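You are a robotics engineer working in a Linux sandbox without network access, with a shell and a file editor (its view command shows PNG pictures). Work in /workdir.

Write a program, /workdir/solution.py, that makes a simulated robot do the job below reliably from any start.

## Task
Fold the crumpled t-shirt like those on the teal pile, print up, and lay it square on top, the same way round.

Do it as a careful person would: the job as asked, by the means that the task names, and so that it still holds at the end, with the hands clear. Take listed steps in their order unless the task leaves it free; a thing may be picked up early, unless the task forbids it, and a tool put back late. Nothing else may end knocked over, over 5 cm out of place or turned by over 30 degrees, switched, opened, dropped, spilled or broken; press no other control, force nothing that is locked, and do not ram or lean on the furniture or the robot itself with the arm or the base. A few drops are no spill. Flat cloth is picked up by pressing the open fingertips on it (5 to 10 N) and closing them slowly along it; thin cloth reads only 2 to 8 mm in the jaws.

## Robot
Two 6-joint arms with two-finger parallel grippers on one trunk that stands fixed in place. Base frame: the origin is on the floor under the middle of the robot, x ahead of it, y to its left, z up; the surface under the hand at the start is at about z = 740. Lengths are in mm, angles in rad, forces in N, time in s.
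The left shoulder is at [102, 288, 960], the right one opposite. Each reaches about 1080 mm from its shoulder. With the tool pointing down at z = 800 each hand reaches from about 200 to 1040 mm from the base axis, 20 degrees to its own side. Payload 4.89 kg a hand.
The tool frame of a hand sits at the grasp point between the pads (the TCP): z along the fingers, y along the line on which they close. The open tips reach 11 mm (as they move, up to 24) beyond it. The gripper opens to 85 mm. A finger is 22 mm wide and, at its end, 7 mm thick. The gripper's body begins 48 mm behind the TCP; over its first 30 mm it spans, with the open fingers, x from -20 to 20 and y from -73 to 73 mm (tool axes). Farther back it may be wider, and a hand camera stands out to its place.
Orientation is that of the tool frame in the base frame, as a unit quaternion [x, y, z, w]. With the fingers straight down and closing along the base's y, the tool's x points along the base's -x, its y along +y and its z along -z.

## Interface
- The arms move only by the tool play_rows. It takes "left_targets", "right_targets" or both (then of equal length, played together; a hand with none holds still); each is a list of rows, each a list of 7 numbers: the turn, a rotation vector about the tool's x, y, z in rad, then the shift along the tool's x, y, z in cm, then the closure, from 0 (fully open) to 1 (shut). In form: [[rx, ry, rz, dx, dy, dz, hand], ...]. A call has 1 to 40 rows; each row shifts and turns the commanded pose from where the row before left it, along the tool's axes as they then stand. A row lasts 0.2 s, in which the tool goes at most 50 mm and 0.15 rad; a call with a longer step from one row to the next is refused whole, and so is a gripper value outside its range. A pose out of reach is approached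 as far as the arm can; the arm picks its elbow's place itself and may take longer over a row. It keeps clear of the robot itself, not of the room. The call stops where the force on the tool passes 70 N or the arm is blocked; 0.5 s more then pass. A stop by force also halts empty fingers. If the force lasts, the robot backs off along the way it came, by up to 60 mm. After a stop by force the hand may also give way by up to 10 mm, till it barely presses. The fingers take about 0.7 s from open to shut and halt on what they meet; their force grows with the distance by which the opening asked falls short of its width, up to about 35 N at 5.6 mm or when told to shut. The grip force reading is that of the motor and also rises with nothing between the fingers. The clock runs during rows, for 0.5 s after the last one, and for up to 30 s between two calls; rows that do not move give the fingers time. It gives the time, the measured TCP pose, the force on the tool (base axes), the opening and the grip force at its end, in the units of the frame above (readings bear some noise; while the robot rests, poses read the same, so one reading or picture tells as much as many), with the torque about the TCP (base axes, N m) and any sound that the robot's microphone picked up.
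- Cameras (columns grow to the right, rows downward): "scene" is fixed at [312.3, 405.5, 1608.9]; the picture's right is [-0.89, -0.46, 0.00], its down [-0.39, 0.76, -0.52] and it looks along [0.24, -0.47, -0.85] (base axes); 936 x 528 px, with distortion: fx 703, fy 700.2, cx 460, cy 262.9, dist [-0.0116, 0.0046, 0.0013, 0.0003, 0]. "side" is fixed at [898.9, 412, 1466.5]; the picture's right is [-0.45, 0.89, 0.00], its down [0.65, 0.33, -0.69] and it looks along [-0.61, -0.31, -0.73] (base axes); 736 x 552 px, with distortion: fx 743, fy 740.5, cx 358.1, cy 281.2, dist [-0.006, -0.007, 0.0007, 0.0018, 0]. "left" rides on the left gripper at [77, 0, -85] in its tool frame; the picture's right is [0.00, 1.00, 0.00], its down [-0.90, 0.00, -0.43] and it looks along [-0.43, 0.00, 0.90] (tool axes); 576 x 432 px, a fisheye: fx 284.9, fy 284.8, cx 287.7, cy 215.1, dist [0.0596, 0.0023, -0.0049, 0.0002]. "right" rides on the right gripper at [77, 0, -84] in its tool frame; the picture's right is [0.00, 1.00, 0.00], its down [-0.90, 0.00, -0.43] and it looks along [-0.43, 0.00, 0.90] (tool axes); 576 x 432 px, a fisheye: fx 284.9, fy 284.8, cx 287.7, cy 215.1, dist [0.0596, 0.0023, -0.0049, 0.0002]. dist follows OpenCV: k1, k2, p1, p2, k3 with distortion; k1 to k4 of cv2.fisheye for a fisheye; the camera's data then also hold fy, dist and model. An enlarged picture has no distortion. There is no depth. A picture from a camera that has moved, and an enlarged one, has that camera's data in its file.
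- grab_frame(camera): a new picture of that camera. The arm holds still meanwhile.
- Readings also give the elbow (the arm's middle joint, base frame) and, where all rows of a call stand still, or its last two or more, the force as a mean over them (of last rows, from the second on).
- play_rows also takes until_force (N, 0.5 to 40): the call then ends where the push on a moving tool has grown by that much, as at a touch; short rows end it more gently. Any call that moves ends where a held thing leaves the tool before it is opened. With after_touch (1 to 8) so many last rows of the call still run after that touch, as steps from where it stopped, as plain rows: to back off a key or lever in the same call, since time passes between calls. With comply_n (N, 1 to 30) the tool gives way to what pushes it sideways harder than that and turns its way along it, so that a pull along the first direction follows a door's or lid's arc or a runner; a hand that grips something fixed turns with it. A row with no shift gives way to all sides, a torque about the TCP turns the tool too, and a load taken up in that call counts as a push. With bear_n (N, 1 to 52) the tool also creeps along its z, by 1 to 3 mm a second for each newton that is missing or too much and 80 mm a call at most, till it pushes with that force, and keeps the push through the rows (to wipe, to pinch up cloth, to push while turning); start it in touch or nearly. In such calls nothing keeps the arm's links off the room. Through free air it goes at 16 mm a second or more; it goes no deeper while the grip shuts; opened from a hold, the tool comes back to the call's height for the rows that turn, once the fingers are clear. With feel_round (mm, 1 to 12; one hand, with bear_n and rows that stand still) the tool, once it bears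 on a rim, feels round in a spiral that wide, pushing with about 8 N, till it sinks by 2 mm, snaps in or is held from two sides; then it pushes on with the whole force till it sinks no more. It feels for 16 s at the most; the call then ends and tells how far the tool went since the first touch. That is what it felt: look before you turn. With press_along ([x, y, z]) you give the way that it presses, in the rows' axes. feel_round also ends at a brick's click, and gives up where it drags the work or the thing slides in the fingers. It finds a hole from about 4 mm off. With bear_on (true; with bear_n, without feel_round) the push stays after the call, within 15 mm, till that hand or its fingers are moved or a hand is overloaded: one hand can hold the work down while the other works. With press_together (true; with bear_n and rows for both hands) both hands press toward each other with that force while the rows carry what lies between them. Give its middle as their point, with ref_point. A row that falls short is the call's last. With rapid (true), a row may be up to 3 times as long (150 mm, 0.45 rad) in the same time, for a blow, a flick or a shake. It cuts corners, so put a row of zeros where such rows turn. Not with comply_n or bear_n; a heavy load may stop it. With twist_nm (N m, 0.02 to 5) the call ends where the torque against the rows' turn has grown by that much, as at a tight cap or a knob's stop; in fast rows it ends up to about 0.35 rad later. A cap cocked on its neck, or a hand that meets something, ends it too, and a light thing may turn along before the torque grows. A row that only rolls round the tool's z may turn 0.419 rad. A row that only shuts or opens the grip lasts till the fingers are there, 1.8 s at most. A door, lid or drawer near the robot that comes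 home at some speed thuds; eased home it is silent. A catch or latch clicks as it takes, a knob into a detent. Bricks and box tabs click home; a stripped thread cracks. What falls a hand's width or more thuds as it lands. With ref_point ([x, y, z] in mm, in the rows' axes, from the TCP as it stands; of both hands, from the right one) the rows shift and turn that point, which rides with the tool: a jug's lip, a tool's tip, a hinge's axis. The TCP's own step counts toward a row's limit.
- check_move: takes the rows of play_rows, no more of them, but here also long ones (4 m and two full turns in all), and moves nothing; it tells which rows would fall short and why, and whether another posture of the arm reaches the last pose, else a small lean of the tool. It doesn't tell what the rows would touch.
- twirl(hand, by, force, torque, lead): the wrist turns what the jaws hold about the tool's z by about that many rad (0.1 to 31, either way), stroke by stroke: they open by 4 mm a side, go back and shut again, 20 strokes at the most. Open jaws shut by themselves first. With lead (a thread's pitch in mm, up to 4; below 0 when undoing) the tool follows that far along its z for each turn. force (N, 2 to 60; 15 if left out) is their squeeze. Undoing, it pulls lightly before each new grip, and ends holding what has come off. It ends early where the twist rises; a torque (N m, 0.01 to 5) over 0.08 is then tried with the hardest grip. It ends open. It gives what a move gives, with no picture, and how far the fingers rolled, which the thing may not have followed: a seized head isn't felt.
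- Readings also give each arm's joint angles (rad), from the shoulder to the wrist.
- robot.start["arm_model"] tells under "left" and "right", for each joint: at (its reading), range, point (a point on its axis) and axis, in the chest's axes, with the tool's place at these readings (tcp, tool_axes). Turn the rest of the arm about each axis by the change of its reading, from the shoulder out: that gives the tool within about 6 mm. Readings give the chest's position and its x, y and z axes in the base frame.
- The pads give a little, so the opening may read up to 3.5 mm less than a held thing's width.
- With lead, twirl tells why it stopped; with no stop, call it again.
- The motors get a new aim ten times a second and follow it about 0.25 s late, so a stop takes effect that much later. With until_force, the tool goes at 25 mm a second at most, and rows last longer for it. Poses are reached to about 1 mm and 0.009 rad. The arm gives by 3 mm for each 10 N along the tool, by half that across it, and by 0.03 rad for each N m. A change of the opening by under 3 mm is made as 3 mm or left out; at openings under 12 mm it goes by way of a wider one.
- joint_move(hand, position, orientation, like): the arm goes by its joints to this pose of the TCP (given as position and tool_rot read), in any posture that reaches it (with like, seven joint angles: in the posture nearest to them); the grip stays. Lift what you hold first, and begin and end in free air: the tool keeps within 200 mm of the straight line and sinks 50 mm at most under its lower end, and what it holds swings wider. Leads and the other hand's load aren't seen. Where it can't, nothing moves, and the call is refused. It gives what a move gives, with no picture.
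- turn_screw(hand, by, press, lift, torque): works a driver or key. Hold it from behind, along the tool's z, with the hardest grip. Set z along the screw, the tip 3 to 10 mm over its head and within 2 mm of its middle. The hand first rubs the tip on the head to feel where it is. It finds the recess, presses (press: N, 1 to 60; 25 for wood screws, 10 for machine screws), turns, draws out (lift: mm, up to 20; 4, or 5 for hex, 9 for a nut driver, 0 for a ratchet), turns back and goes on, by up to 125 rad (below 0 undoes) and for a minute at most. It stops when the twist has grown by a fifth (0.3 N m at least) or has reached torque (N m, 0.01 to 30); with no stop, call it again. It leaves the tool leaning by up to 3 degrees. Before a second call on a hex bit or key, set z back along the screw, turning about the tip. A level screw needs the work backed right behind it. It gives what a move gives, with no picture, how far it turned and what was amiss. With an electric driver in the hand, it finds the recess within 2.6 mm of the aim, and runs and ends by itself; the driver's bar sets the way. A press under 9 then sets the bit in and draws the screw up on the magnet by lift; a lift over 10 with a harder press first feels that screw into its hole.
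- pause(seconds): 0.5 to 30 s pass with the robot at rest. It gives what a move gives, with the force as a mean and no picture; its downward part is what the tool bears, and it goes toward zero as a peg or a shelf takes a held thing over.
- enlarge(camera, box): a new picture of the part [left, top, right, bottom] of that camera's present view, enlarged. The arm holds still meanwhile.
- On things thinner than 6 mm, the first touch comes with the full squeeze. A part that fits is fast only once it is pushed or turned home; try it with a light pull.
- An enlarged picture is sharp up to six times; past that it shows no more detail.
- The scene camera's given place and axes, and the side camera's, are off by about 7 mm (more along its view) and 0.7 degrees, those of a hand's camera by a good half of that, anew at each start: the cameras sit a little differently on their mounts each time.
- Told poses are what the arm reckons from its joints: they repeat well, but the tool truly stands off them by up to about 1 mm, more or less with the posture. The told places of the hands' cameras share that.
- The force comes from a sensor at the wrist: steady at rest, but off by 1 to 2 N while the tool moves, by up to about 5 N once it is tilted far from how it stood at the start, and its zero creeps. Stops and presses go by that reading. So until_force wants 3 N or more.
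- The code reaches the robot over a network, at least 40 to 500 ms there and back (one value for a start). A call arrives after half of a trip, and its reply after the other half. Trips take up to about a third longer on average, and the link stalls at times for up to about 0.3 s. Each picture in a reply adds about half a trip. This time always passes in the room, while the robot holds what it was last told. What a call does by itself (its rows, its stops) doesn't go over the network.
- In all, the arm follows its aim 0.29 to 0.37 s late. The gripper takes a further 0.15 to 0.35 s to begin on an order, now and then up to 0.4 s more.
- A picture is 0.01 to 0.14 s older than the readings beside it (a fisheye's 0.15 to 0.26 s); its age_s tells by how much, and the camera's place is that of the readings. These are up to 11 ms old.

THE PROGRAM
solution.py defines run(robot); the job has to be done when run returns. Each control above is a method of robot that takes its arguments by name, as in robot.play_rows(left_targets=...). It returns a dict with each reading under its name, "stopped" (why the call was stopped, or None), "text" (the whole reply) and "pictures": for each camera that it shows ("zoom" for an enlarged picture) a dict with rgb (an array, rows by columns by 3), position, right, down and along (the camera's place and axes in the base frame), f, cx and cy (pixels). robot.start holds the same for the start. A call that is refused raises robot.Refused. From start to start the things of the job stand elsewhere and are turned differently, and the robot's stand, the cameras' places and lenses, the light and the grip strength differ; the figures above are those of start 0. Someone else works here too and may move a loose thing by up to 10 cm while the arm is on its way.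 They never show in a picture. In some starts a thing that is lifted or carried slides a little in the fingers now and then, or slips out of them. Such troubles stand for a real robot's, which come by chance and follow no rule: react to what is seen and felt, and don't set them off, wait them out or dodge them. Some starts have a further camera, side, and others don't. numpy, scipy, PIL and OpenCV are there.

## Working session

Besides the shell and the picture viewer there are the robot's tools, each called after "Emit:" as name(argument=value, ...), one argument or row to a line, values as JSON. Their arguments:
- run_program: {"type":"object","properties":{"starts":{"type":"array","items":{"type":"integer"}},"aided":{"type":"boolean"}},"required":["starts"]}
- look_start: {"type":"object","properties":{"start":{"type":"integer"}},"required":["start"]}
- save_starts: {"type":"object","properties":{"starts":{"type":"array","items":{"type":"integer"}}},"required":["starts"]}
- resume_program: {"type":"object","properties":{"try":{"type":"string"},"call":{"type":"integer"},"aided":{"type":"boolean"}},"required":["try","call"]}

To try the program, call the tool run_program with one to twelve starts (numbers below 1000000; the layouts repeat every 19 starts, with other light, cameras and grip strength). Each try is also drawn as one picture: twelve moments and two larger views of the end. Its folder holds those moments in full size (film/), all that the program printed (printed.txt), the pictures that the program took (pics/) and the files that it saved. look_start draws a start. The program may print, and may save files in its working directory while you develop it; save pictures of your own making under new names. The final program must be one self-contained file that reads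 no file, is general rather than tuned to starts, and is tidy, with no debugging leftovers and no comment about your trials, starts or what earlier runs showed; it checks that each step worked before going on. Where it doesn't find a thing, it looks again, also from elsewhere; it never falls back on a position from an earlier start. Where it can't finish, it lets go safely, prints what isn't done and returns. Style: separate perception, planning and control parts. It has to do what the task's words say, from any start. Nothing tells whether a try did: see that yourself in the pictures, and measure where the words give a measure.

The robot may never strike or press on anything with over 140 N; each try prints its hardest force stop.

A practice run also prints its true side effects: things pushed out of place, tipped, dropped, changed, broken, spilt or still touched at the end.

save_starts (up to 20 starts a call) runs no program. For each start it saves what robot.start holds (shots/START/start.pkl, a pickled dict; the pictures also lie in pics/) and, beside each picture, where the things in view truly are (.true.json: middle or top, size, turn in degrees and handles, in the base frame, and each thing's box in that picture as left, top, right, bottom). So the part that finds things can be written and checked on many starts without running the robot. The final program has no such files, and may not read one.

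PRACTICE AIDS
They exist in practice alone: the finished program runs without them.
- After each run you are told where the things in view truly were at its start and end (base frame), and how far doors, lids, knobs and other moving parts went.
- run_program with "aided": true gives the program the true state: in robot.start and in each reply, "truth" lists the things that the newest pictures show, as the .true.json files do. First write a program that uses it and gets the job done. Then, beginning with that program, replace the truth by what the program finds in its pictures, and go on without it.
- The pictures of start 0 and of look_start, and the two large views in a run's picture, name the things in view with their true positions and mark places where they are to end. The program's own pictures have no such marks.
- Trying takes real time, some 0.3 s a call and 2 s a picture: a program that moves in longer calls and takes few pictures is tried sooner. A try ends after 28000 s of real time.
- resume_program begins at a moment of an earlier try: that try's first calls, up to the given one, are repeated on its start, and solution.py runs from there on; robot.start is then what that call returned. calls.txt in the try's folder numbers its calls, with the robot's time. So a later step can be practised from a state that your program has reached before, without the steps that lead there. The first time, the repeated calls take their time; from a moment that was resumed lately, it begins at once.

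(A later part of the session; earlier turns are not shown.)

View /workdir/v/a.png

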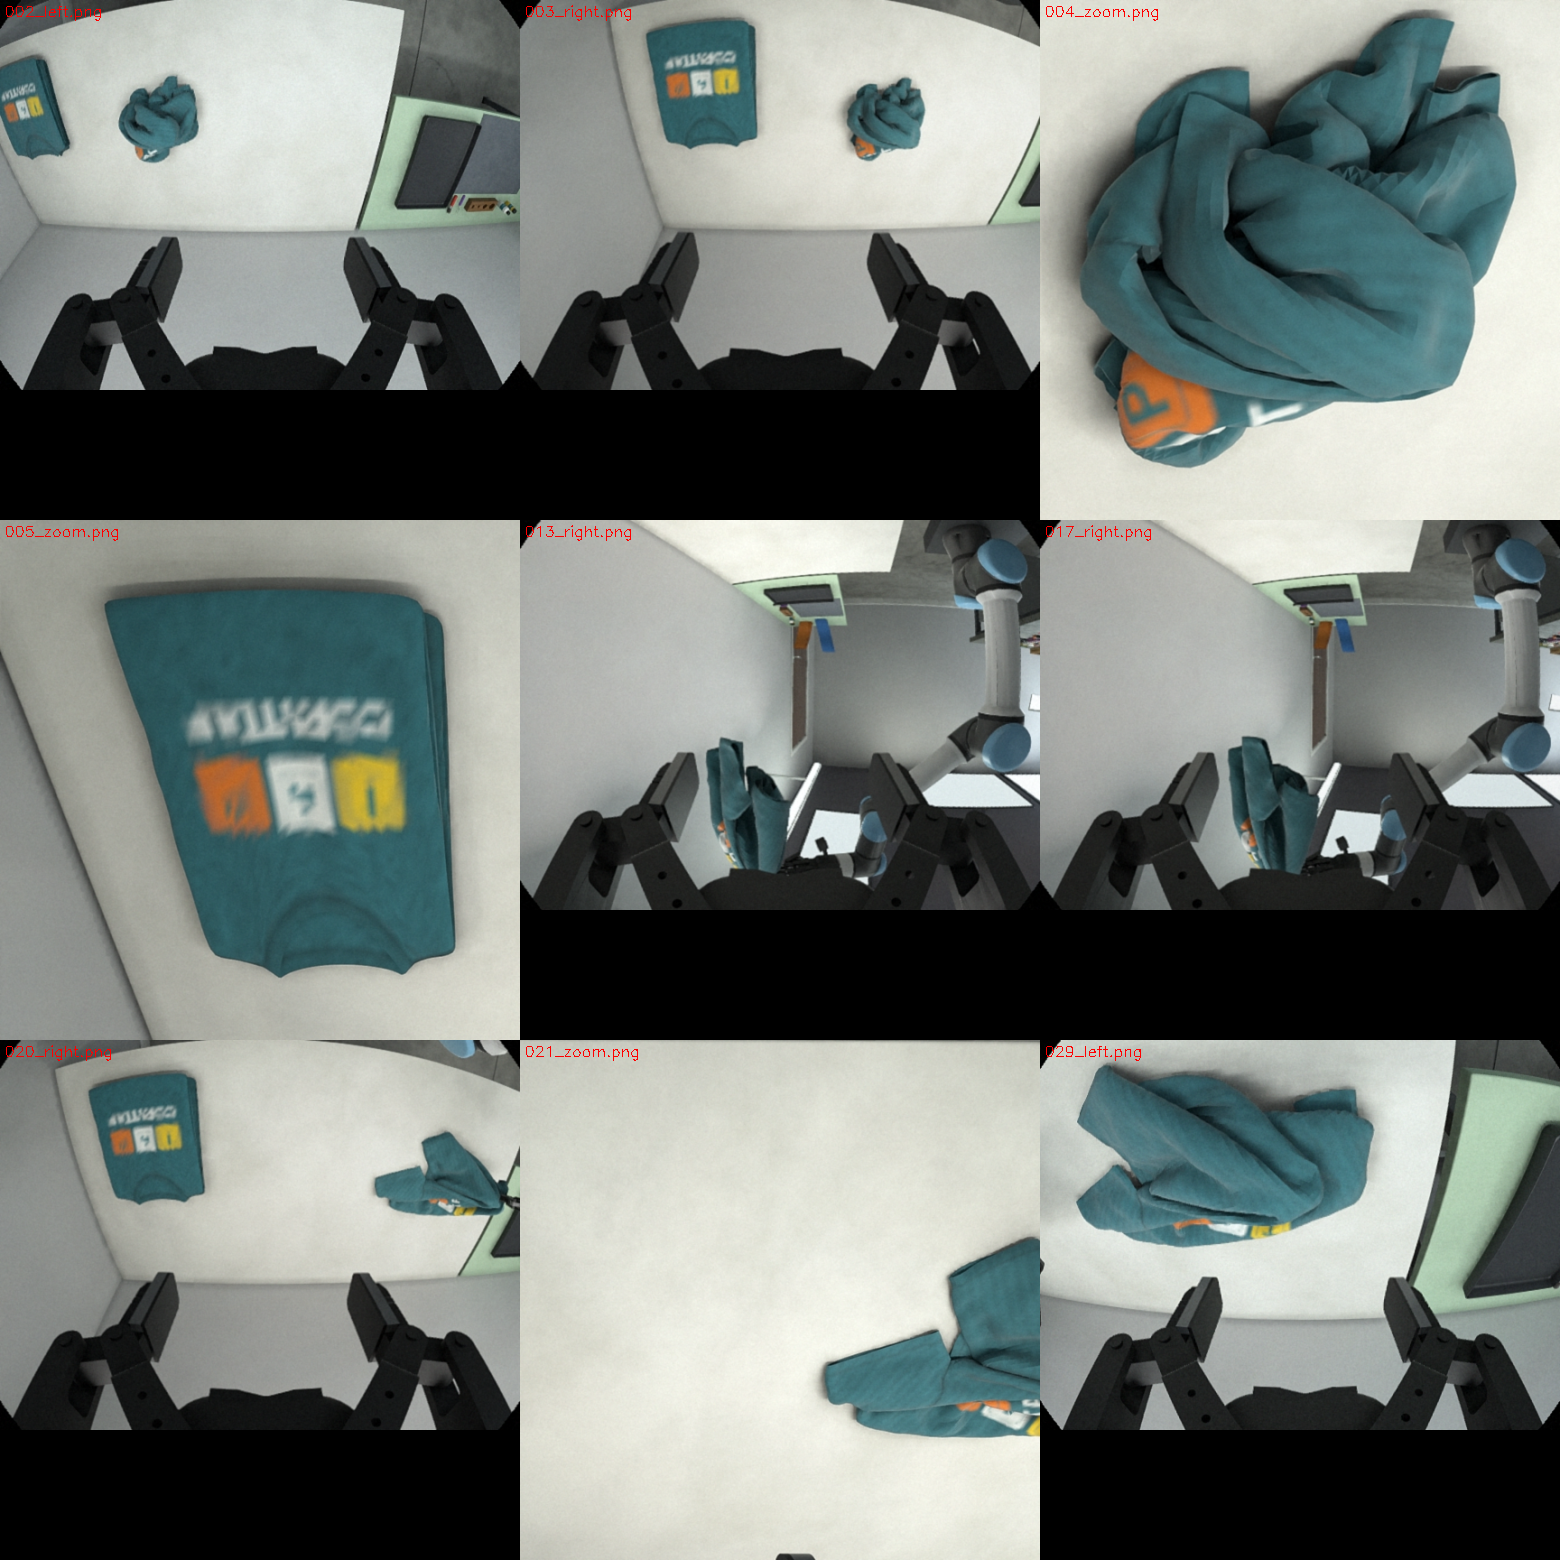

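Emit:
run_program(
  starts=[0,1,2,3,4,5,6,7,8,9,10,14],
  aided=true,
)

```text
start 0: the program crashed; ended at 27 s after 12 calls; force stops 0; side effects: shop tee is still touched; picture: runs/004_start0/film.png
truly, at the start (base frame, mm): teal t-shirt middle [607.0, 203.0, 781.0], its own corners (two of the hem, then the upper outer ends) [[494.0, 290.0, 742.0], [614.0, 220.0, 741.0], [500.0, 159.0, 743.0], [569.0, 300.0, 741.0]], the middle of its top edge [736.0, 146.0, 749.0], 13% lying open
truly, at the end (base frame, mm): teal t-shirt middle [552.0, 249.0, 1271.0], its own corners (two of the hem, then the upper outer ends) [[564.0, 217.0, 1706.0], [593.0, 285.0, 1279.0], [510.0, 263.0, 947.0], [620.0, 259.0, 1163.0]], the middle of its top edge [589.0, 233.0, 1025.0], 6% lying open
3.0] F[0.4, 0.1, -0.3] gap 85.1 gf 0.0 r [392.0, -96.0, 1373.0] F[0.2, 0.3, 0.2] gap 85.1 gf 0.1
#2 pic left open 0.13 own [[494, 290, 742], [614, 220, 741], [500, 159, 743], [569, 300, 741]] neck [736.0, 146.0, 749.0]
#3 pic right open 0.13 own [[494, 290, 742], [614, 220, 741], [500, 159, 743], [569, 300, 741]] neck [736.0, 146.0, 749.0]
pile [ 502. -374.] None (502, -374)
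tip [492. 274.] 0.3076629 right
#4 over real 23 clk 5.4 stop None l [392.0, 503.0, 1373.0] F[0.5, 0.1, -0.1] gap 85.1 gf 0.0 r [510.0, 267.0, 811.0] F[0.0, 0.4, 0.0] gap 45.2 gf 0.0
#5 down real 43 clk 6.5 stop None l [392.0, 503.0, 1373.0] F[0.2, -0.3, -0.3] gap 85.1 gf 0.1 r [510.0, 269.0, 766.0] F[-0.1, 0.4, 3.5] gap 45.2 gf 0.1
#6 pinch real 370 clk 14.2 stop None l [392.0, 503.0, 1373.0] F[0.1, -0.2, -0.3] gap 85.1 gf 0.1 r [511.0, 269.0, 768.0] F[0.8, 0.6, 6.9] gap 7.2 gf 11.2
#7 lift real 484 clk 18.7 stop None l [417.0, 635.0, 1258.0] F[0.8, 0.4, 0.6] gap 85.1 gf 0.0 r [544.0, 217.0, 1684.0] F[0.8, -1.3, -2.1] gap 6.1 gf 8.0
     ['right hand out of reach, approached as far as the arm can: row 16 (row 16: joint 3 at its end (1 is at the shoulder); short by 32.0 mm and 0.017 rad)']
#8 shake real 598 clk 25.3 stop None l [418.0, 635.0, 1258.0] F[0.7, 0.3, 1.3] gap 85.1 gf 0.1 r [544.0, 217.0, 1683.0] F[0.5, -1.3, -1.9] gap 6.1 gf 6.9
#9 pic left open 0.06 own [[570, 224, 1699], [586, 292, 1265], [509, 255, 934], [621, 261, 1150]] neck [591.0, 236.0, 1012.0]
hang 750.0999999999999
#10 lay real 623 clk 27.0 stop None l [418.0, 631.0, 1259.0] F[0.9, -0.1, 1.5] gap 85.1 gf 0.0 r [543.0, 216.0, 1681.0] F[1.3, -1.7, -2.8] gap 6.1 gf 5.9
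     ['right hand out of reach, approached as far as the arm can: row 3 (row 3: joint 3 at its end (1 is at the shoulder); short by 1.0 mm and 0.157 rad)']
#11 pic left open 0.06 own [[564, 217, 1706], [593, 290, 1280], [510, 264, 948], [621, 260, 1164]] neck [590.0, 236.0, 1025.0]
#12 zoom left (np.float64(132.63787814915025), 0, np.float64(392.63787814915025), np.float64(116.61799748283556))
tail [1006. -628.] 1333.90410548471
Traceback (most recent call last):
  File "solution.py", line 31, in run
    b.pinch({o:(xy,b.pinch_tool(o,xy,u)[1])},45)
                   ~~~~~~~~~~~~~~~~~~~~^^^
TypeError: 'NoneType' object is not subscriptable

start 1: the program crashed; ended at 33 s after 20 calls; force stops 0; side effects: shop tee is still touched; picture: runs/004_start1/film.png
truly, at the start (base frame, mm): teal t-shirt middle [724.0, 5.0, 781.0], its own corners (two of the hem, then the upper outer ends) [[583.0, 25.0, 742.0], [721.0, 23.0, 741.0], [652.0, -85.0, 743.0], [643.0, 71.0, 741.0]], the middle of its top edge [864.0, 18.0, 749.0], 13% lying open; folded teal t-shirt middle [652.0, -624.0, 769.0], turned -89.0 degrees; folded teal t-shirt middle [669.0, -619.0, 749.0], turned -91.0 degrees
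truly, at the end (base frame, mm): teal t-shirt middle [730.0, 1.0, 777.0], its own corners (two of the hem, then the upper outer ends) [[583.0, 25.0, 742.0], [723.0, 21.0, 741.0], [652.0, -86.0, 743.0], [643.0, 71.0, 741.0]], the middle of its top edge [866.0, 17.0, 748.0], 14% lying open; folded teal t-shirt middle [669.0, -619.0, 749.0], turned -91.0 degrees; folded teal t-shirt middle [652.0, -624.0, 769.0], turned -89.0 degrees
] gap 45.1 gf 0.0 r [618.0, 223.0, 1630.0] F[4.3, -0.3, -3.6] gap 0.0 gf 29.6
#13 down real 342 clk 23.9 stop None l [812.0, -271.0, 766.0] F[1.3, 1.9, -0.3] gap 45.1 gf 0.0 r [619.0, 224.0, 1629.0] F[4.6, -0.3, -4.1] gap 0.0 gf 29.9
#14 pinch real 400 clk 26.7 stop None l [814.0, -274.0, 766.0] F[-0.9, 1.0, 7.2] gap 0.0 gf 27.0 r [618.0, 224.0, 1629.0] F[4.6, -0.2, -4.0] gap 0.0 gf 29.7
#15 up real 435 clk 28.7 stop None l [814.0, -273.0, 766.0] F[0.6, 2.4, 1.9] gap 0.0 gf 27.5 r [618.0, 223.0, 1628.0] F[4.5, -0.5, -3.6] gap 85.1 gf 0.0
     ['right hand out of reach, approached as far as the arm can: row 1 (row 1: joint 3 at its end (1 is at the shoulder); short by 1.0 mm and 0.262 rad)']
#16 lift real 461 clk 30.0 stop None l [814.0, -273.0, 766.0] F[0.4, 2.6, 1.2] gap 0.0 gf 26.7 r [617.0, 222.0, 1627.0] F[4.6, -0.4, -3.7] gap 85.1 gf 0.1
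     ['right hand out of reach, approached as far as the arm can: row 1 (row 1: joint 3 at its end (1 is at the shoulder); short by 2.0 mm and 0.262 rad)']
#17 pic right open 0.14 own [[583, 25, 742], [723, 21, 741], [652, -86, 743], [643, 71, 741]] neck [866.0, 17.0, 748.0]
hang 25.100000000000023
#18 lay real 500 clk 31.9 stop None l [814.0, -273.0, 766.0] F[1.6, 1.4, 2.0] gap 0.0 gf 26.9 r [616.0, 221.0, 1626.0] F[4.2, -0.3, -3.8] gap 85.1 gf 0.1
     ['right hand out of reach, approached as far as the arm can: row 1 (row 1: joint 3 at its end (1 is at the shoulder); short by 2.0 mm and 0.209 rad)']
#19 pic right open 0.14 own [[583, 25, 742], [723, 21, 741], [652, -86, 743], [643, 71, 741]] neck [866.0, 17.0, 748.0]
Traceback (most recent call last):
  File "solution.py", line 28, in run
    p=b.pic(o); u,v=project(p,A(xc,yt+sg*300,TZ)); b.zoom(o,(max(u-130,0),max(v-130,0),min(u+130,575),v+130))
                                                   ~~~~~~^^^^^^^^^^^^^^^^^^^^^^^^^^^^^^^^^^^^^^^^^^^^^^^^^^^^
  File "/workdir/xp.py", line 67, in zoom
    r=s.r.enlarge(camera=cam,box=[int(b) for b in box]); s.n+=1; print(f'#{s.n} zoom',cam,box); return r['pictures']['zoom']
Refused: -9870 is not a number from 0 to 576

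start 2: the program crashed; ended at 41 s after 22 calls; force stops 1, the hardest at 70 N; side effects: none; picture: runs/004_start2/film.png
truly, at the start (base frame, mm): teal t-shirt middle [582.0, 185.0, 781.0], its own corners (two of the hem, then the upper outer ends) [[457.0, 255.0, 742.0], [586.0, 203.0, 741.0], [483.0, 127.0, 743.0], [529.0, 276.0, 741.0]], the middle of its top edge [718.0, 149.0, 749.0], 13% lying open; folded teal t-shirt middle [502.0, -324.0, 769.0], turned -89.0 degrees
truly, at the end (base frame, mm): teal t-shirt middle [585.0, 180.0, 778.0], its own corners (two of the hem, then the upper outer ends) [[457.0, 255.0, 742.0], [587.0, 202.0, 741.0], [483.0, 126.0, 743.0], [529.0, 276.0, 741.0]], the middle of its top edge [718.0, 149.0, 750.0], 14% lying open; folded teal t-shirt middle [519.0, -319.0, 749.0], turned -91.0 degrees; folded teal t-shirt middle [502.0, -324.0, 769.0], turned -89.0 degrees
of reach, approached as far as the arm can: row 1 (row 1: joint 3 at its end (1 is at the shoulder); short by 1.0 mm and 0.279 rad)']
#17 lift real 323 clk 36.8 stop None l [659.0, -68.0, 765.0] F[0.2, -0.1, 1.1] gap 0.0 gf 31.2 r [540.0, 221.0, 1677.0] F[4.6, -0.8, 3.0] gap 84.8 gf 0.0
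     ['right hand out of reach, approached as far as the arm can: row 1 (row 1: joint 3 at its end (1 is at the shoulder); short by 2.0 mm and 0.279 rad)']
#18 shake real 324 clk 38.0 stop stopped in row 2 (left hand): the force on the tool passed its limit at 70 N (the readings are from after the stop); the commanded pose is now the measured one l [660.0, -69.0, 764.0] F[-0.2, -0.4, 4.0] gap 0.0 gf 31.0 r [540.0, 221.0, 1677.0] F[4.3, -1.1, 3.4] gap 84.8 gf 0.1
     ['stops so far: 1, the hardest at 70 N', 'stopped in row 2 (left hand): the force on the tool passed its limit at 70 N (the readings are from after the stop); the commanded pose is now the measured one']
#19 pic right open 0.14 own [[457, 255, 742], [587, 202, 741], [483, 126, 743], [529, 276, 741]] neck [718.0, 149.0, 750.0]
hang 23.700000000000045
#20 lay real 329 clk 39.8 stop None l [660.0, -69.0, 764.0] F[0.0, -0.3, 3.3] gap 0.0 gf 32.0 r [540.0, 220.0, 1676.0] F[5.2, -0.5, 3.2] gap 84.8 gf 0.0
     ['right hand out of reach, approached as far as the arm can: row 1 (row 1: joint 3 at its end (1 is at the shoulder); short by 1.0 mm and 0.209 rad)', 'stops so far: 1, the hardest at 70 N']
#21 pic right open 0.14 own [[457, 255, 742], [587, 202, 741], [483, 126, 743], [529, 276, 741]] neck [718.0, 149.0, 750.0]
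Traceback (most recent call last):
  File "solution.py", line 28, in run
    p=b.pic(o); u,v=project(p,A(xc,yt+sg*300,TZ)); b.zoom(o,(max(u-130,0),max(v-130,0),min(u+130,575),v+130))
                                                   ~~~~~~^^^^^^^^^^^^^^^^^^^^^^^^^^^^^^^^^^^^^^^^^^^^^^^^^^^^
  File "/workdir/xp.py", line 67, in zoom
    r=s.r.enlarge(camera=cam,box=[int(b) for b in box]); s.n+=1; print(f'#{s.n} zoom',cam,box); return r['pictures']['zoom']
Refused: -9870 is not a number from 0 to 576

start 3: the program crashed; ended at 18 s after 11 calls; force stops 0; side effects: none; picture: runs/004_start3/film.png
truly, at the start (base frame, mm): teal t-shirt middle [571.0, 191.0, 781.0], its own corners (two of the hem, then the upper outer ends) [[440.0, 248.0, 742.0], [573.0, 209.0, 741.0], [478.0, 123.0, 743.0], [510.0, 276.0, 741.0]], the middle of its top edge [710.0, 169.0, 749.0], 13% lying open
truly, at the end (base frame, mm): teal t-shirt middle [572.0, 191.0, 781.0], its own corners (two of the hem, then the upper outer ends) [[440.0, 248.0, 742.0], [573.0, 209.0, 741.0], [478.0, 123.0, 743.0], [510.0, 276.0, 741.0]], the middle of its top edge [710.0, 169.0, 750.0], 13% lying open
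0] F[0.0, -0.5, -0.1] gap 85.1 gf 0.0 r [694.0, 106.0, 808.0] F[-0.5, -0.1, 0.4] gap 45.1 gf 0.0
#5 down real 50 clk 6.4 stop None l [356.0, 491.0, 1373.0] F[-0.1, -0.5, -0.3] gap 85.1 gf 0.0 r [698.0, 106.0, 764.0] F[-0.4, -0.1, 0.6] gap 45.1 gf 0.1
#6 pinch real 119 clk 9.6 stop None l [356.0, 491.0, 1373.0] F[-0.2, -0.4, -0.2] gap 85.1 gf 0.2 r [698.0, 107.0, 764.0] F[-1.0, -0.5, 7.7] gap 0.0 gf 18.6
#7 lift real 140 clk 14.2 stop None l [419.0, 635.0, 1258.0] F[4.1, 0.0, 1.9] gap 85.1 gf 0.1 r [537.0, 216.0, 1689.0] F[1.3, 0.5, -1.0] gap 0.0 gf 19.1
     ['right hand out of reach, approached as far as the arm can: row 16 (row 16: joint 3 at its end (1 is at the shoulder); short by 28.0 mm and 0.017 rad)']
#8 pic left open 0.13 own [[440, 248, 742], [573, 209, 741], [478, 123, 743], [510, 276, 741]] neck [710.0, 169.0, 750.0]
hang 947.8
#9 lay real 148 clk 16.7 stop None l [419.0, 632.0, 1259.0] F[4.0, 0.4, 1.5] gap 85.1 gf 0.0 r [537.0, 216.0, 1688.0] F[1.6, 0.8, -1.5] gap 0.0 gf 19.3
     ['right hand out of reach, approached as far as the arm can: row 3 (row 3: joint 3 at its end (1 is at the shoulder); short by 1.0 mm and 0.157 rad)']
#10 pic left open 0.13 own [[440, 248, 742], [573, 209, 741], [478, 123, 743], [510, 276, 741]] neck [710.0, 169.0, 750.0]
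#11 zoom left (np.float64(130.0985555197422), 0, np.float64(390.0985555197422), np.float64(117.03866802769662))
Traceback (most recent call last):
  File "solution.py", line 29, in run
    pts=cloth_pts(p,room,pile); hp=b.pose(h)[0]; t=pts[np.argmax(np.linalg.norm(pts-hp[:2],axis=1))]; xy,u=inset(pts,t,20)
  File "/workdir/xp.py", line 89, in cloth_pts
    lab,n=ndi.label(m); m=ndi.binary_fill_holes(lab==1+np.argmax(ndi.sum(m,lab,range(1,n+1))))
                                                       ~~~~~~~~~^^^^^^^^^^^^^^^^^^^^^^^^^^^^^
ValueError: attempt to get argmax of an empty sequence

start 4: the program ran to its end; ended at 43 s after 38 calls; force stops 1, the hardest at 96 N; side effects: none; picture: runs/004_start4/film.png
truly, at the start (base frame, mm): teal t-shirt middle [738.0, 65.0, 781.0], its own corners (two of the hem, then the upper outer ends) [[600.0, 103.0, 742.0], [737.0, 84.0, 741.0], [655.0, -15.0, 743.0], [665.0, 141.0, 741.0]], the middle of its top edge [878.0, 62.0, 749.0], 13% lying open
truly, at the end (base frame, mm): teal t-shirt middle [684.0, -40.0, 769.0], its own corners (two of the hem, then the upper outer ends) [[817.0, 74.0, 743.0], [721.0, -57.0, 741.0], [693.0, 68.0, 742.0], [832.0, -42.0, 741.0]], the middle of its top edge [576.0, -100.0, 743.0], 18% lying open
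 is now the measured one l [639.0, -46.0, 922.0] F[0.2, -0.7, -0.6] gap 5.2 gf 17.3 r [774.0, -35.0, 1130.0] F[-0.5, 0.1, -0.7] gap 0.0 gf 20.0
     ['hardest press of base, trunk or arm so far: 67 N', 'stops so far: 5, the hardest at 96 N', 'stopped in row 1 (left hand): the arm was blocked (arm near the other arm); the commanded pose is now the measured one']
#30 pic scene open 0.14 own [[816, 75, 743], [721, -57, 743], [693, 68, 741], [833, -41, 741]] neck [604.0, -54.0, 871.0]
#31 pic side open 0.14 own [[816, 75, 743], [721, -57, 743], [693, 68, 741], [833, -41, 741]] neck [604.0, -54.0, 871.0]
#32 lay real 564 clk 36.7 stop stopped in row 1 (left hand): the arm was blocked (arm near the other arm); the commanded pose is now the measured one l [639.0, -46.0, 922.0] F[0.1, -0.5, -0.3] gap 5.2 gf 17.0 r [774.0, -35.0, 1130.0] F[-0.2, 0.3, -0.8] gap 0.0 gf 20.2
     ['left hand out of reach, approached as far as the arm can: row 1 (row 1: the arm would meet the other arm; short by 52.0 mm and 0.017 rad)', 'hardest press of base, trunk or arm so far: 67 N', 'stops so far: 6, the hardest at 96 N', 'stopped in row 1 (left hand): the arm was blocked (arm near the other arm); the commanded pose is now the measured one']
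#33 open real 583 clk 38.4 stop None l [639.0, -46.0, 921.0] F[0.0, -0.4, 0.3] gap 60.4 gf 0.1 r [774.0, -35.0, 1130.0] F[-0.4, 0.2, -0.7] gap 60.0 gf 0.0
     ['hardest press of base, trunk or arm so far: 67 N', 'stops so far: 6, the hardest at 96 N']
#34 off real 590 clk 40.0 stop None l [639.0, -41.0, 941.0] F[-0.2, -0.1, -0.1] gap 85.2 gf 0.1 r [773.0, -45.0, 1170.0] F[-0.9, 0.0, -0.6] gap 84.8 gf 0.1
     ['left hand out of reach, approached as far as the arm can: row 1 (row 1: the arm would meet the other arm; short by 22.0 mm and 0.0 rad)', 'hardest press of base, trunk or arm so far: 67 N', 'stops so far: 6, the hardest at 96 N']
#35 look real 593 clk 42.9 stop None l [614.0, 386.0, 1424.0] F[-0.2, 0.3, -0.5] gap 85.2 gf 0.1 r [614.0, -114.0, 1425.0] F[-0.8, -0.1, -0.5] gap 84.8 gf 0.1
     ['hardest press of base, trunk or arm so far: 67 N', 'stops so far: 6, the hardest at 96 N']
#36 pic left open 0.18 own [[817, 74, 743], [721, -57, 741], [693, 68, 742], [832, -42, 741]] neck [576.0, -100.0, 743.0]
#37 pic right open 0.18 own [[817, 74, 743], [721, -57, 741], [693, 68, 742], [832, -42, 741]] neck [576.0, -100.0, 743.0]
#38 zoom right (np.float64(188.59346805472865), 0, np.float64(508.59346805472865), np.float64(210.94107086268872))

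start 5: the program crashed; ended at 16 s after 11 calls; force stops 0; side effects: none; picture: runs/004_start5/film.png
truly, at the start (base frame, mm): teal t-shirt middle [545.0, 225.0, 781.0], its own corners (two of the hem, then the upper outer ends) [[405.0, 252.0, 742.0], [543.0, 244.0, 741.0], [469.0, 138.0, 743.0], [466.0, 295.0, 741.0]], the middle of its top edge [685.0, 234.0, 749.0], 13% lying open
truly, at the end (base frame, mm): teal t-shirt middle [547.0, 225.0, 780.0], its own corners (two of the hem, then the upper outer ends) [[405.0, 252.0, 742.0], [543.0, 243.0, 741.0], [469.0, 138.0, 743.0], [466.0, 295.0, 741.0]], the middle of its top edge [686.0, 234.0, 749.0], 13% lying open
] F[0.0, 0.1, 0.3] gap 85.2 gf 0.1 r [687.0, 192.0, 809.0] F[-0.4, -0.1, 0.3] gap 45.2 gf 0.0
#5 down real 42 clk 6.5 stop None l [330.0, 524.0, 1373.0] F[-0.1, -0.1, -0.1] gap 85.2 gf 0.0 r [687.0, 196.0, 769.0] F[-0.2, -1.6, 7.6] gap 45.6 gf 1.3
#6 pinch real 132 clk 9.0 stop None l [330.0, 524.0, 1373.0] F[-0.2, 0.0, 0.0] gap 85.2 gf 0.0 r [687.0, 196.0, 764.0] F[-1.0, -0.8, 3.7] gap 0.0 gf 30.1
#7 lift real 189 clk 13.5 stop None l [418.0, 636.0, 1258.0] F[0.8, 1.4, -3.4] gap 85.2 gf 0.0 r [536.0, 215.0, 1689.0] F[-2.6, -0.8, 0.8] gap 0.0 gf 30.1
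     ['right hand out of reach, approached as far as the arm can: row 16 (row 16: joint 3 at its end (1 is at the shoulder); short by 29.0 mm and 0.017 rad)']
#8 pic left open 0.13 own [[405, 252, 742], [543, 243, 741], [469, 138, 743], [466, 295, 741]] neck [686.0, 234.0, 749.0]
hang 948.3
#9 lay real 208 clk 15.3 stop None l [418.0, 631.0, 1259.0] F[0.7, 0.7, -3.0] gap 85.2 gf 0.1 r [535.0, 216.0, 1688.0] F[-3.4, -1.4, 0.7] gap 0.0 gf 30.5
     ['right hand out of reach, approached as far as the arm can: row 3 (row 3: joint 3 at its end (1 is at the shoulder); short by 2.0 mm and 0.175 rad)']
#10 pic left open 0.13 own [[405, 252, 742], [543, 243, 741], [469, 138, 743], [466, 295, 741]] neck [686.0, 234.0, 749.0]
#11 zoom left (np.float64(130.85443835965333), 0, np.float64(390.85443835965333), np.float64(118.3647272013072))
Traceback (most recent call last):
  File "solution.py", line 29, in run
    pts=cloth_pts(p,room,pile); hp=b.pose(h)[0]; t=pts[np.argmax(np.linalg.norm(pts-hp[:2],axis=1))]; xy,u=inset(pts,t,20)
  File "/workdir/xp.py", line 89, in cloth_pts
    lab,n=ndi.label(m); m=ndi.binary_fill_holes(lab==1+np.argmax(ndi.sum(m,lab,range(1,n+1))))
                                                       ~~~~~~~~~^^^^^^^^^^^^^^^^^^^^^^^^^^^^^
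ValueError: attempt to get argmax of an empty sequence

start 6: the program ran to its end; ended at 66 s after 38 calls; force stops 1, the hardest at 88 N; side effects: none; picture: runs/004_start6/film.png
truly, at the start (base frame, mm): teal t-shirt middle [700.0, 162.0, 781.0], its own corners (two of the hem, then the upper outer ends) [[572.0, 225.0, 742.0], [703.0, 180.0, 741.0], [604.0, 99.0, 743.0], [643.0, 250.0, 741.0]], the middle of its top edge [837.0, 133.0, 749.0], 13% lying open; folded teal t-shirt middle [652.0, -424.0, 769.0], turned -89.0 degrees; folded teal t-shirt middle [669.0, -419.0, 749.0], turned -91.0 degrees
truly, at the end (base frame, mm): teal t-shirt middle [703.0, 160.0, 779.0], its own corners (two of the hem, then the upper outer ends) [[572.0, 225.0, 742.0], [704.0, 180.0, 741.0], [604.0, 98.0, 744.0], [643.0, 250.0, 741.0]], the middle of its top edge [837.0, 132.0, 747.0], 13% lying open
hort by 1.0 mm and 0.209 rad)', 'hardest press of base, trunk or arm so far: 69 N', 'stops so far: 3, the hardest at 88 N']
#27 stretch real 391 clk 48.3 stop None l [768.0, -55.0, 764.0] F[-1.2, -3.7, 4.2] gap 0.0 gf 22.6 r [619.0, 202.0, 1634.0] F[2.5, 3.6, 0.9] gap 0.0 gf 25.3
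     ['hardest press of base, trunk or arm so far: 69 N', 'stops so far: 3, the hardest at 88 N']
#28 stretch real 393 clk 49.8 stop None l [768.0, -40.0, 764.0] F[-0.1, -3.9, 5.2] gap 0.0 gf 22.7 r [618.0, 186.0, 1633.0] F[2.6, 3.5, 0.8] gap 0.0 gf 25.2
     ['hardest press of base, trunk or arm so far: 69 N', 'stops so far: 3, the hardest at 88 N']
#29 stretch real 395 clk 51.3 stop None l [768.0, -24.0, 764.0] F[-0.4, -2.0, 2.6] gap 0.0 gf 23.5 r [619.0, 172.0, 1634.0] F[3.6, 3.7, 1.1] gap 0.0 gf 25.1
     ['hardest press of base, trunk or arm so far: 69 N', 'stops so far: 3, the hardest at 88 N']
#30 pic scene open 0.13 own [[572, 225, 742], [704, 180, 741], [604, 98, 744], [643, 250, 741]] neck [837.0, 132.0, 747.0]
#31 pic side open 0.13 own [[572, 225, 742], [704, 180, 741], [604, 98, 744], [643, 250, 741]] neck [837.0, 132.0, 747.0]
#32 lay real 408 clk 58.3 stop None l [509.0, 703.0, 799.0] F[0.1, 0.1, -0.1] gap 0.0 gf 23.3 r [508.0, -229.0, 800.0] F[0.1, 0.4, -0.2] gap 0.0 gf 25.1
     ['hardest press of base, trunk or arm so far: 69 N', 'stops so far: 3, the hardest at 88 N']
#33 open real 411 clk 60.2 stop None l [510.0, 703.0, 799.0] F[0.2, 0.2, 0.3] gap 59.9 gf 0.0 r [508.0, -229.0, 800.0] F[0.2, 0.0, 0.1] gap 59.6 gf 0.0
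     ['hardest press of base, trunk or arm so far: 69 N', 'stops so far: 3, the hardest at 88 N']
#34 off real 412 clk 62.3 stop None l [509.0, 733.0, 919.0] F[-0.2, 0.1, -0.5] gap 85.1 gf 0.2 r [508.0, -259.0, 919.0] F[0.0, -0.1, -0.4] gap 85.1 gf 0.0
     ['hardest press of base, trunk or arm so far: 69 N', 'stops so far: 3, the hardest at 88 N']
#35 look real 415 clk 65.3 stop None l [614.0, 485.0, 1424.0] F[-0.8, -0.3, -0.9] gap 85.1 gf 0.0 r [615.0, -14.0, 1423.0] F[0.0, 0.6, 0.0] gap 85.1 gf 0.0
     ['hardest press of base, trunk or arm so far: 69 N', 'stops so far: 3, the hardest at 88 N']
#36 pic left open 0.13 own [[572, 225, 742], [704, 180, 741], [604, 98, 744], [643, 250, 741]] neck [837.0, 132.0, 747.0]
#37 pic right open 0.13 own [[572, 225, 742], [704, 180, 741], [604, 98, 744], [643, 250, 741]] neck [837.0, 132.0, 747.0]
#38 zoom right (np.float64(159.4003578751135), 0, np.float64(479.4003578751135), np.float64(189.44386735830304))

start 7: the program crashed; ended at 26 s after 20 calls; force stops 0; side effects: none; picture: runs/004_start7/film.png
truly, at the start (base frame, mm): teal t-shirt middle [765.0, 75.0, 781.0], its own corners (two of the hem, then the upper outer ends) [[631.0, 124.0, 742.0], [766.0, 94.0, 741.0], [677.0, 1.0, 743.0], [699.0, 156.0, 741.0]], the middle of its top edge [905.0, 61.0, 749.0], 13% lying open; folded teal t-shirt middle [752.0, -524.0, 769.0], turned -89.0 degrees; folded teal t-shirt middle [769.0, -519.0, 749.0], turned -91.0 degrees
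truly, at the end (base frame, mm): teal t-shirt middle [770.0, 72.0, 778.0], its own corners (two of the hem, then the upper outer ends) [[631.0, 124.0, 742.0], [768.0, 92.0, 741.0], [677.0, 1.0, 744.0], [699.0, 156.0, 741.0]], the middle of its top edge [906.0, 61.0, 748.0], 14% lying open; folded teal t-shirt middle [769.0, -519.0, 749.0], turned -91.0 degrees; folded teal t-shirt middle [752.0, -524.0, 769.0], turned -89.0 degrees
.7, 0.3, -0.1] gap 45.2 gf 0.0 r [618.0, 220.0, 1634.0] F[-3.3, -1.4, 0.3] gap 0.0 gf 29.0
#13 down real 192 clk 19.4 stop None l [834.0, -200.0, 767.0] F[0.9, -0.3, 0.3] gap 45.2 gf 0.0 r [618.0, 220.0, 1634.0] F[-3.5, -1.1, 0.5] gap 0.0 gf 28.7
#14 pinch real 196 clk 22.2 stop None l [837.0, -200.0, 766.0] F[-0.7, 2.8, 7.8] gap 0.0 gf 20.3 r [617.0, 220.0, 1634.0] F[-3.3, -1.1, 0.5] gap 0.0 gf 28.6
#15 up real 199 clk 23.9 stop None l [837.0, -200.0, 766.0] F[1.2, 0.8, 2.7] gap 0.0 gf 20.3 r [616.0, 220.0, 1633.0] F[-3.4, -1.1, -0.1] gap 85.3 gf 0.1
     ['right hand out of reach, approached as far as the arm can: row 1 (row 1: joint 3 at its end (1 is at the shoulder); short by 1.0 mm and 0.262 rad)']
#16 lift real 202 clk 24.9 stop None l [837.0, -200.0, 766.0] F[0.1, 0.7, 3.5] gap 0.0 gf 20.4 r [616.0, 218.0, 1632.0] F[-3.0, -1.0, 0.2] gap 85.3 gf 0.0
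     ['right hand out of reach, approached as far as the arm can: row 1 (row 1: joint 3 at its end (1 is at the shoulder); short by 2.0 mm and 0.262 rad)']
#17 pic right open 0.14 own [[631, 124, 742], [768, 92, 741], [677, 1, 744], [699, 156, 741]] neck [906.0, 61.0, 748.0]
hang 25.0
#18 lay real 207 clk 26.0 stop None l [837.0, -200.0, 766.0] F[0.6, 0.9, 3.0] gap 0.0 gf 20.6 r [615.0, 217.0, 1631.0] F[-3.3, -0.8, 0.1] gap 85.3 gf 0.0
     ['right hand out of reach, approached as far as the arm can: row 1 (row 1: joint 3 at its end (1 is at the shoulder); short by 2.0 mm and 0.209 rad)']
#19 pic right open 0.14 own [[631, 124, 742], [768, 92, 741], [677, 1, 744], [699, 156, 741]] neck [906.0, 61.0, 748.0]
Traceback (most recent call last):
  File "solution.py", line 28, in run
    p=b.pic(o); u,v=project(p,A(xc,yt+sg*300,TZ)); b.zoom(o,(max(u-130,0),max(v-130,0),min(u+130,575),v+130))
                                                   ~~~~~~^^^^^^^^^^^^^^^^^^^^^^^^^^^^^^^^^^^^^^^^^^^^^^^^^^^^
  File "/workdir/xp.py", line 67, in zoom
    r=s.r.enlarge(camera=cam,box=[int(b) for b in box]); s.n+=1; print(f'#{s.n} zoom',cam,box); return r['pictures']['zoom']
Refused: -9870 is not a number from 0 to 576

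start 8: the program crashed; ended at 26 s after 12 calls; force stops 0; side effects: shop tee is still touched; picture: runs/004_start8/film.png
truly, at the start (base frame, mm): teal t-shirt middle [764.0, 43.0, 781.0], its own corners (two of the hem, then the upper outer ends) [[657.0, 137.0, 742.0], [772.0, 59.0, 741.0], [655.0, 6.0, 743.0], [732.0, 143.0, 741.0]], the middle of its top edge [889.0, -21.0, 749.0], 13% lying open; folded teal t-shirt middle [702.0, -474.0, 769.0], turned -89.0 degrees; folded teal t-shirt middle [719.0, -469.0, 749.0], turned -91.0 degrees
truly, at the end (base frame, mm): teal t-shirt middle [649.0, 229.0, 1389.0], its own corners (two of the hem, then the upper outer ends) [[723.0, 154.0, 1345.0], [552.0, 225.0, 1095.0], [621.0, 177.0, 1087.0], [640.0, 294.0, 1549.0]], the middle of its top edge [659.0, 184.0, 1326.0], 7% lying open
.5] gap 85.1 gf 0.1 r [712.0, 139.0, 770.0] F[-2.0, -1.7, 11.4] gap 46.0 gf 2.2
#6 pinch real 316 clk 13.4 stop None l [549.0, 343.0, 1373.0] F[-0.3, 0.2, -0.4] gap 85.1 gf 0.0 r [713.0, 139.0, 774.0] F[-0.8, -0.7, 7.3] gap 8.4 gf 13.8
#7 lift real 413 clk 17.8 stop None l [562.0, 631.0, 1257.0] F[-0.8, -0.7, 0.5] gap 85.1 gf 0.1 r [620.0, 216.0, 1638.0] F[0.1, -3.5, -1.6] gap 7.3 gf 8.8
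     ['right hand out of reach, approached as far as the arm can: row 16 (row 16: joint 3 at its end (1 is at the shoulder); short by 80.0 mm and 0.0 rad)']
#8 shake real 492 clk 24.3 stop None l [562.0, 631.0, 1257.0] F[-0.5, -0.2, 0.2] gap 85.1 gf 0.0 r [619.0, 216.0, 1637.0] F[0.7, -3.6, -1.5] gap 6.8 gf 8.4
#9 pic left open 0.07 own [[729, 153, 1338], [560, 204, 1088], [635, 174, 1082], [632, 291, 1538]] neck [667.0, 186.0, 1321.0]
hang 555.8
#10 lay real 512 clk 25.9 stop None l [563.0, 629.0, 1257.0] F[-0.7, -0.3, 0.2] gap 85.1 gf 0.1 r [620.0, 216.0, 1633.0] F[0.8, -4.5, -2.9] gap 6.8 gf 8.3
     ['right hand out of reach, approached as far as the arm can: row 2 (row 2: joint 3 at its end (1 is at the shoulder); short by 1.0 mm and 0.087 rad)']
#11 pic left open 0.07 own [[721, 154, 1345], [558, 231, 1095], [621, 181, 1087], [638, 293, 1549]] neck [657.0, 185.0, 1326.0]
#12 zoom left (np.float64(170.41282545207196), 0, np.float64(430.41282545207196), np.float64(113.93166763909664))
Traceback (most recent call last):
  File "solution.py", line 29, in run
    pts=cloth_pts(p,room,pile); hp=b.pose(h)[0]; t=pts[np.argmax(np.linalg.norm(pts-hp[:2],axis=1))]; xy,u=inset(pts,t,20)
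  File "/workdir/xp.py", line 89, in cloth_pts
    lab,n=ndi.label(m); m=ndi.binary_fill_holes(lab==1+np.argmax(ndi.sum(m,lab,range(1,n+1))))
                                                       ~~~~~~~~~^^^^^^^^^^^^^^^^^^^^^^^^^^^^^
ValueError: attempt to get argmax of an empty sequence

start 9: the program crashed; ended at 27 s after 20 calls; force stops 0; side effects: none; picture: runs/004_start9/film.png
truly, at the start (base frame, mm): teal t-shirt middle [441.0, 62.0, 781.0], its own corners (two of the hem, then the upper outer ends) [[334.0, 156.0, 742.0], [449.0, 78.0, 741.0], [331.0, 26.0, 743.0], [409.0, 162.0, 741.0]], the middle of its top edge [566.0, -3.0, 749.0], 13% lying open
truly, at the end (base frame, mm): teal t-shirt middle [441.0, 62.0, 781.0], its own corners (two of the hem, then the upper outer ends) [[334.0, 156.0, 742.0], [449.0, 78.0, 741.0], [331.0, 26.0, 743.0], [409.0, 162.0, 741.0]], the middle of its top edge [566.0, -4.0, 750.0], 13% lying open; folded teal t-shirt middle [469.0, -519.0, 749.0], turned -91.0 degrees; folded teal t-shirt middle [452.0, -524.0, 769.0], turned -89.0 degrees
 8 (row 8: the arm would meet the other arm; short by 78.0 mm and 0.14 rad)']
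#13 down real 178 clk 20.0 stop None l [438.0, -188.0, 765.0] F[0.1, 0.4, 0.9] gap 45.1 gf 0.1 r [540.0, 216.0, 1684.0] F[0.5, 0.2, -1.6] gap 0.0 gf 36.3
#14 pinch real 182 clk 23.4 stop None l [438.0, -188.0, 765.0] F[-0.7, 1.4, 7.8] gap 0.0 gf 36.1 r [540.0, 216.0, 1684.0] F[0.9, 0.0, -1.0] gap 0.0 gf 36.2
#15 up real 188 clk 24.9 stop None l [438.0, -188.0, 765.0] F[0.2, 0.2, -0.4] gap 0.0 gf 36.1 r [540.0, 216.0, 1683.0] F[0.3, 0.3, -1.8] gap 85.1 gf 0.1
     ['right hand out of reach, approached as far as the arm can: row 1 (row 1: joint 3 at its end (1 is at the shoulder); short by 1.0 mm and 0.279 rad)']
#16 lift real 189 clk 25.9 stop None l [438.0, -189.0, 765.0] F[0.3, 0.2, -0.3] gap 0.0 gf 36.1 r [540.0, 215.0, 1683.0] F[0.7, -0.1, -2.1] gap 85.1 gf 0.0
     ['right hand out of reach, approached as far as the arm can: row 1 (row 1: joint 3 at its end (1 is at the shoulder); short by 2.0 mm and 0.279 rad)']
#17 pic right open 0.13 own [[334, 156, 742], [449, 78, 741], [331, 26, 743], [409, 162, 741]] neck [566.0, -4.0, 750.0]
hang 24.200000000000045
#18 lay real 200 clk 26.9 stop None l [438.0, -189.0, 765.0] F[0.3, 0.3, -0.3] gap 0.0 gf 36.6 r [540.0, 214.0, 1682.0] F[0.7, 0.2, -1.7] gap 85.1 gf 0.1
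     ['right hand out of reach, approached as far as the arm can: row 1 (row 1: joint 3 at its end (1 is at the shoulder); short by 1.0 mm and 0.227 rad)']
#19 pic right open 0.13 own [[334, 156, 742], [449, 78, 741], [331, 26, 743], [409, 162, 741]] neck [566.0, -4.0, 750.0]
Traceback (most recent call last):
  File "solution.py", line 28, in run
    p=b.pic(o); u,v=project(p,A(xc,yt+sg*300,TZ)); b.zoom(o,(max(u-130,0),max(v-130,0),min(u+130,575),v+130))
                                                   ~~~~~~^^^^^^^^^^^^^^^^^^^^^^^^^^^^^^^^^^^^^^^^^^^^^^^^^^^^
  File "/workdir/xp.py", line 67, in zoom
    r=s.r.enlarge(camera=cam,box=[int(b) for b in box]); s.n+=1; print(f'#{s.n} zoom',cam,box); return r['pictures']['zoom']
Refused: -9870 is not a number from 0 to 576

start 10: the program ran to its end; ended at 63 s after 38 calls; force stops 1, the hardest at 117 N; side effects: none; picture: runs/004_start10/film.png
truly, at the start (base frame, mm): teal t-shirt middle [735.0, 71.0, 781.0], its own corners (two of the hem, then the upper outer ends) [[593.0, 56.0, 742.0], [728.0, 88.0, 741.0], [688.0, -34.0, 743.0], [640.0, 115.0, 741.0]], the middle of its top edge [867.0, 120.0, 749.0], 13% lying open; folded teal t-shirt middle [652.0, -524.0, 769.0], turned -89.0 degrees; folded teal t-shirt middle [669.0, -519.0, 749.0], turned -91.0 degrees
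truly, at the end (base frame, mm): teal t-shirt middle [668.0, -71.0, 772.0], its own corners (two of the hem, then the upper outer ends) [[687.0, 108.0, 742.0], [736.0, -70.0, 753.0], [615.0, -75.0, 741.0], [769.0, 57.0, 741.0]], the middle of its top edge [667.0, -175.0, 781.0], 18% lying open
ad)', 'hardest press of base, trunk or arm so far: 67 N', 'stops so far: 2, the hardest at 117 N']
#27 stretch real 542 clk 46.8 stop None l [717.0, -302.0, 766.0] F[-0.6, -4.0, 4.7] gap 0.0 gf 29.7 r [619.0, 203.0, 1632.0] F[-5.3, -2.8, -0.3] gap 0.0 gf 29.5
     ['hardest press of base, trunk or arm so far: 67 N', 'stops so far: 2, the hardest at 117 N']
#28 stretch real 547 clk 48.2 stop None l [717.0, -288.0, 766.0] F[-0.6, -4.2, 5.2] gap 0.0 gf 29.9 r [619.0, 188.0, 1632.0] F[-5.3, -2.5, -0.1] gap 0.0 gf 29.6
     ['hardest press of base, trunk or arm so far: 67 N', 'stops so far: 2, the hardest at 117 N']
#29 stretch real 549 clk 49.6 stop None l [717.0, -272.0, 766.0] F[-0.9, -4.2, 4.6] gap 0.0 gf 29.7 r [619.0, 172.0, 1631.0] F[-5.1, -2.4, -0.5] gap 0.0 gf 29.9
     ['hardest press of base, trunk or arm so far: 67 N', 'stops so far: 2, the hardest at 117 N']
#30 pic scene open 0.18 own [[687, 108, 742], [736, -70, 753], [615, -75, 741], [769, 57, 741]] neck [666.0, -176.0, 781.0]
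#31 pic side open 0.18 own [[687, 108, 742], [736, -70, 753], [615, -75, 741], [769, 57, 741]] neck [666.0, -176.0, 781.0]
#32 lay real 580 clk 56.9 stop None l [508.0, 649.0, 805.0] F[0.1, -0.1, 0.3] gap 0.0 gf 29.6 r [506.0, -377.0, 801.0] F[0.3, -0.4, 0.3] gap 0.0 gf 30.0
     ['hardest press of base, trunk or arm so far: 67 N', 'stops so far: 2, the hardest at 117 N']
#33 open real 584 clk 58.7 stop None l [508.0, 649.0, 805.0] F[0.0, -0.3, 0.1] gap 60.0 gf 0.0 r [506.0, -377.0, 801.0] F[0.2, -0.3, 0.2] gap 59.2 gf 0.2
     ['hardest press of base, trunk or arm so far: 67 N', 'stops so far: 2, the hardest at 117 N']
#34 off real 585 clk 60.1 stop None l [508.0, 679.0, 924.0] F[-0.1, -0.2, -0.3] gap 85.2 gf 0.1 r [506.0, -407.0, 921.0] F[0.2, 0.3, -0.4] gap 85.2 gf 0.1
     ['hardest press of base, trunk or arm so far: 67 N', 'stops so far: 2, the hardest at 117 N']
#35 look real 587 clk 62.1 stop None l [613.0, 387.0, 1426.0] F[-0.4, -0.8, 0.5] gap 85.2 gf 0.1 r [616.0, -113.0, 1423.0] F[1.7, -0.4, -0.3] gap 85.2 gf 0.1
     ['hardest press of base, trunk or arm so far: 67 N', 'stops so far: 2, the hardest at 117 N']
#36 pic left open 0.18 own [[687, 108, 742], [736, -70, 753], [615, -75, 741], [769, 57, 741]] neck [667.0, -175.0, 781.0]
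#37 pic right open 0.18 own [[687, 108, 742], [736, -70, 753], [615, -75, 741], [769, 57, 741]] neck [667.0, -175.0, 781.0]
#38 zoom right (np.float64(187.640800217572), 0, np.float64(507.640800217572), np.float64(211.63434855188996))

start 14: the program crashed; ended at 21 s after 12 calls; force stops 0; side effects: shop tee is still touched; picture: runs/004_start14/film.png
truly, at the start (base frame, mm): teal t-shirt middle [559.0, -394.0, 781.0], its own corners (two of the hem, then the upper outer ends) [[429.0, -334.0, 742.0], [562.0, -376.0, 741.0], [465.0, -460.0, 743.0], [500.0, -307.0, 741.0]], the middle of its top edge [697.0, -419.0, 749.0], 13% lying open; folded teal t-shirt middle [552.0, -924.0, 769.0], turned -89.0 degrees; folded teal t-shirt middle [569.0, -919.0, 749.0], turned -91.0 degrees
truly, at the end (base frame, mm): teal t-shirt middle [569.0, -227.0, 1284.0], its own corners (two of the hem, then the upper outer ends) [[553.0, -262.0, 1687.0], [543.0, -251.0, 1307.0], [510.0, -193.0, 964.0], [545.0, -303.0, 1164.0]], the middle of its top edge [578.0, -240.0, 1038.0], 6% lying open
.0, -694.0, 1373.0] F[0.3, 0.1, 0.4] gap 85.2 gf 0.1
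#6 pinch real 142 clk 8.3 stop None l [450.0, -353.0, 769.0] F[0.4, 0.5, 6.7] gap 6.5 gf 25.2 r [344.0, -694.0, 1373.0] F[0.1, 0.4, 0.6] gap 85.2 gf 0.0
#7 lift real 259 clk 12.8 stop None l [547.0, -224.0, 1676.0] F[-6.7, 3.5, -1.8] gap 5.6 gf 23.1 r [425.0, -636.0, 1258.0] F[-2.7, 0.1, -3.3] gap 85.2 gf 0.0
     ['left hand out of reach, approached as far as the arm can: row 17 (row 17: joint 3 at its end (1 is at the shoulder); short by 42.0 mm and 0.017 rad)']
#8 shake real 348 clk 19.5 stop None l [546.0, -224.0, 1675.0] F[-6.9, 3.5, -1.2] gap 5.6 gf 22.3 r [425.0, -636.0, 1258.0] F[-2.5, 0.2, -3.4] gap 85.2 gf 0.1
#9 pic right open 0.06 own [[550, -258, 1665], [545, -241, 1298], [537, -172, 957], [528, -287, 1155]] neck [584.0, -239.0, 1029.0]
hang 718.5999999999999
#10 lay real 376 clk 21.2 stop None l [546.0, -224.0, 1672.0] F[-8.1, 5.9, -0.7] gap 5.3 gf 21.8 r [427.0, -632.0, 1259.0] F[-2.2, 0.3, -2.9] gap 85.2 gf 0.0
     ['left hand out of reach, approached as far as the arm can: row 3 (row 3: joint 3 at its end (1 is at the shoulder); short by 1.0 mm and 0.157 rad)']
#11 pic right open 0.06 own [[553, -262, 1687], [543, -250, 1308], [512, -191, 964], [543, -302, 1165]] neck [577.0, -240.0, 1038.0]
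#12 zoom right (np.float64(184.2126566813513), 0, np.float64(444.2126566813513), np.float64(119.12392239371383))
Traceback (most recent call last):
  File "solution.py", line 29, in run
    pts=cloth_pts(p,room,pile); hp=b.pose(h)[0]; t=pts[np.argmax(np.linalg.norm(pts-hp[:2],axis=1))]; xy,u=inset(pts,t,20)
  File "/workdir/xp.py", line 89, in cloth_pts
    lab,n=ndi.label(m); m=ndi.binary_fill_holes(lab==1+np.argmax(ndi.sum(m,lab,range(1,n+1))))
                                                       ~~~~~~~~~^^^^^^^^^^^^^^^^^^^^^^^^^^^^^
ValueError: attempt to get argmax of an empty sequence
```

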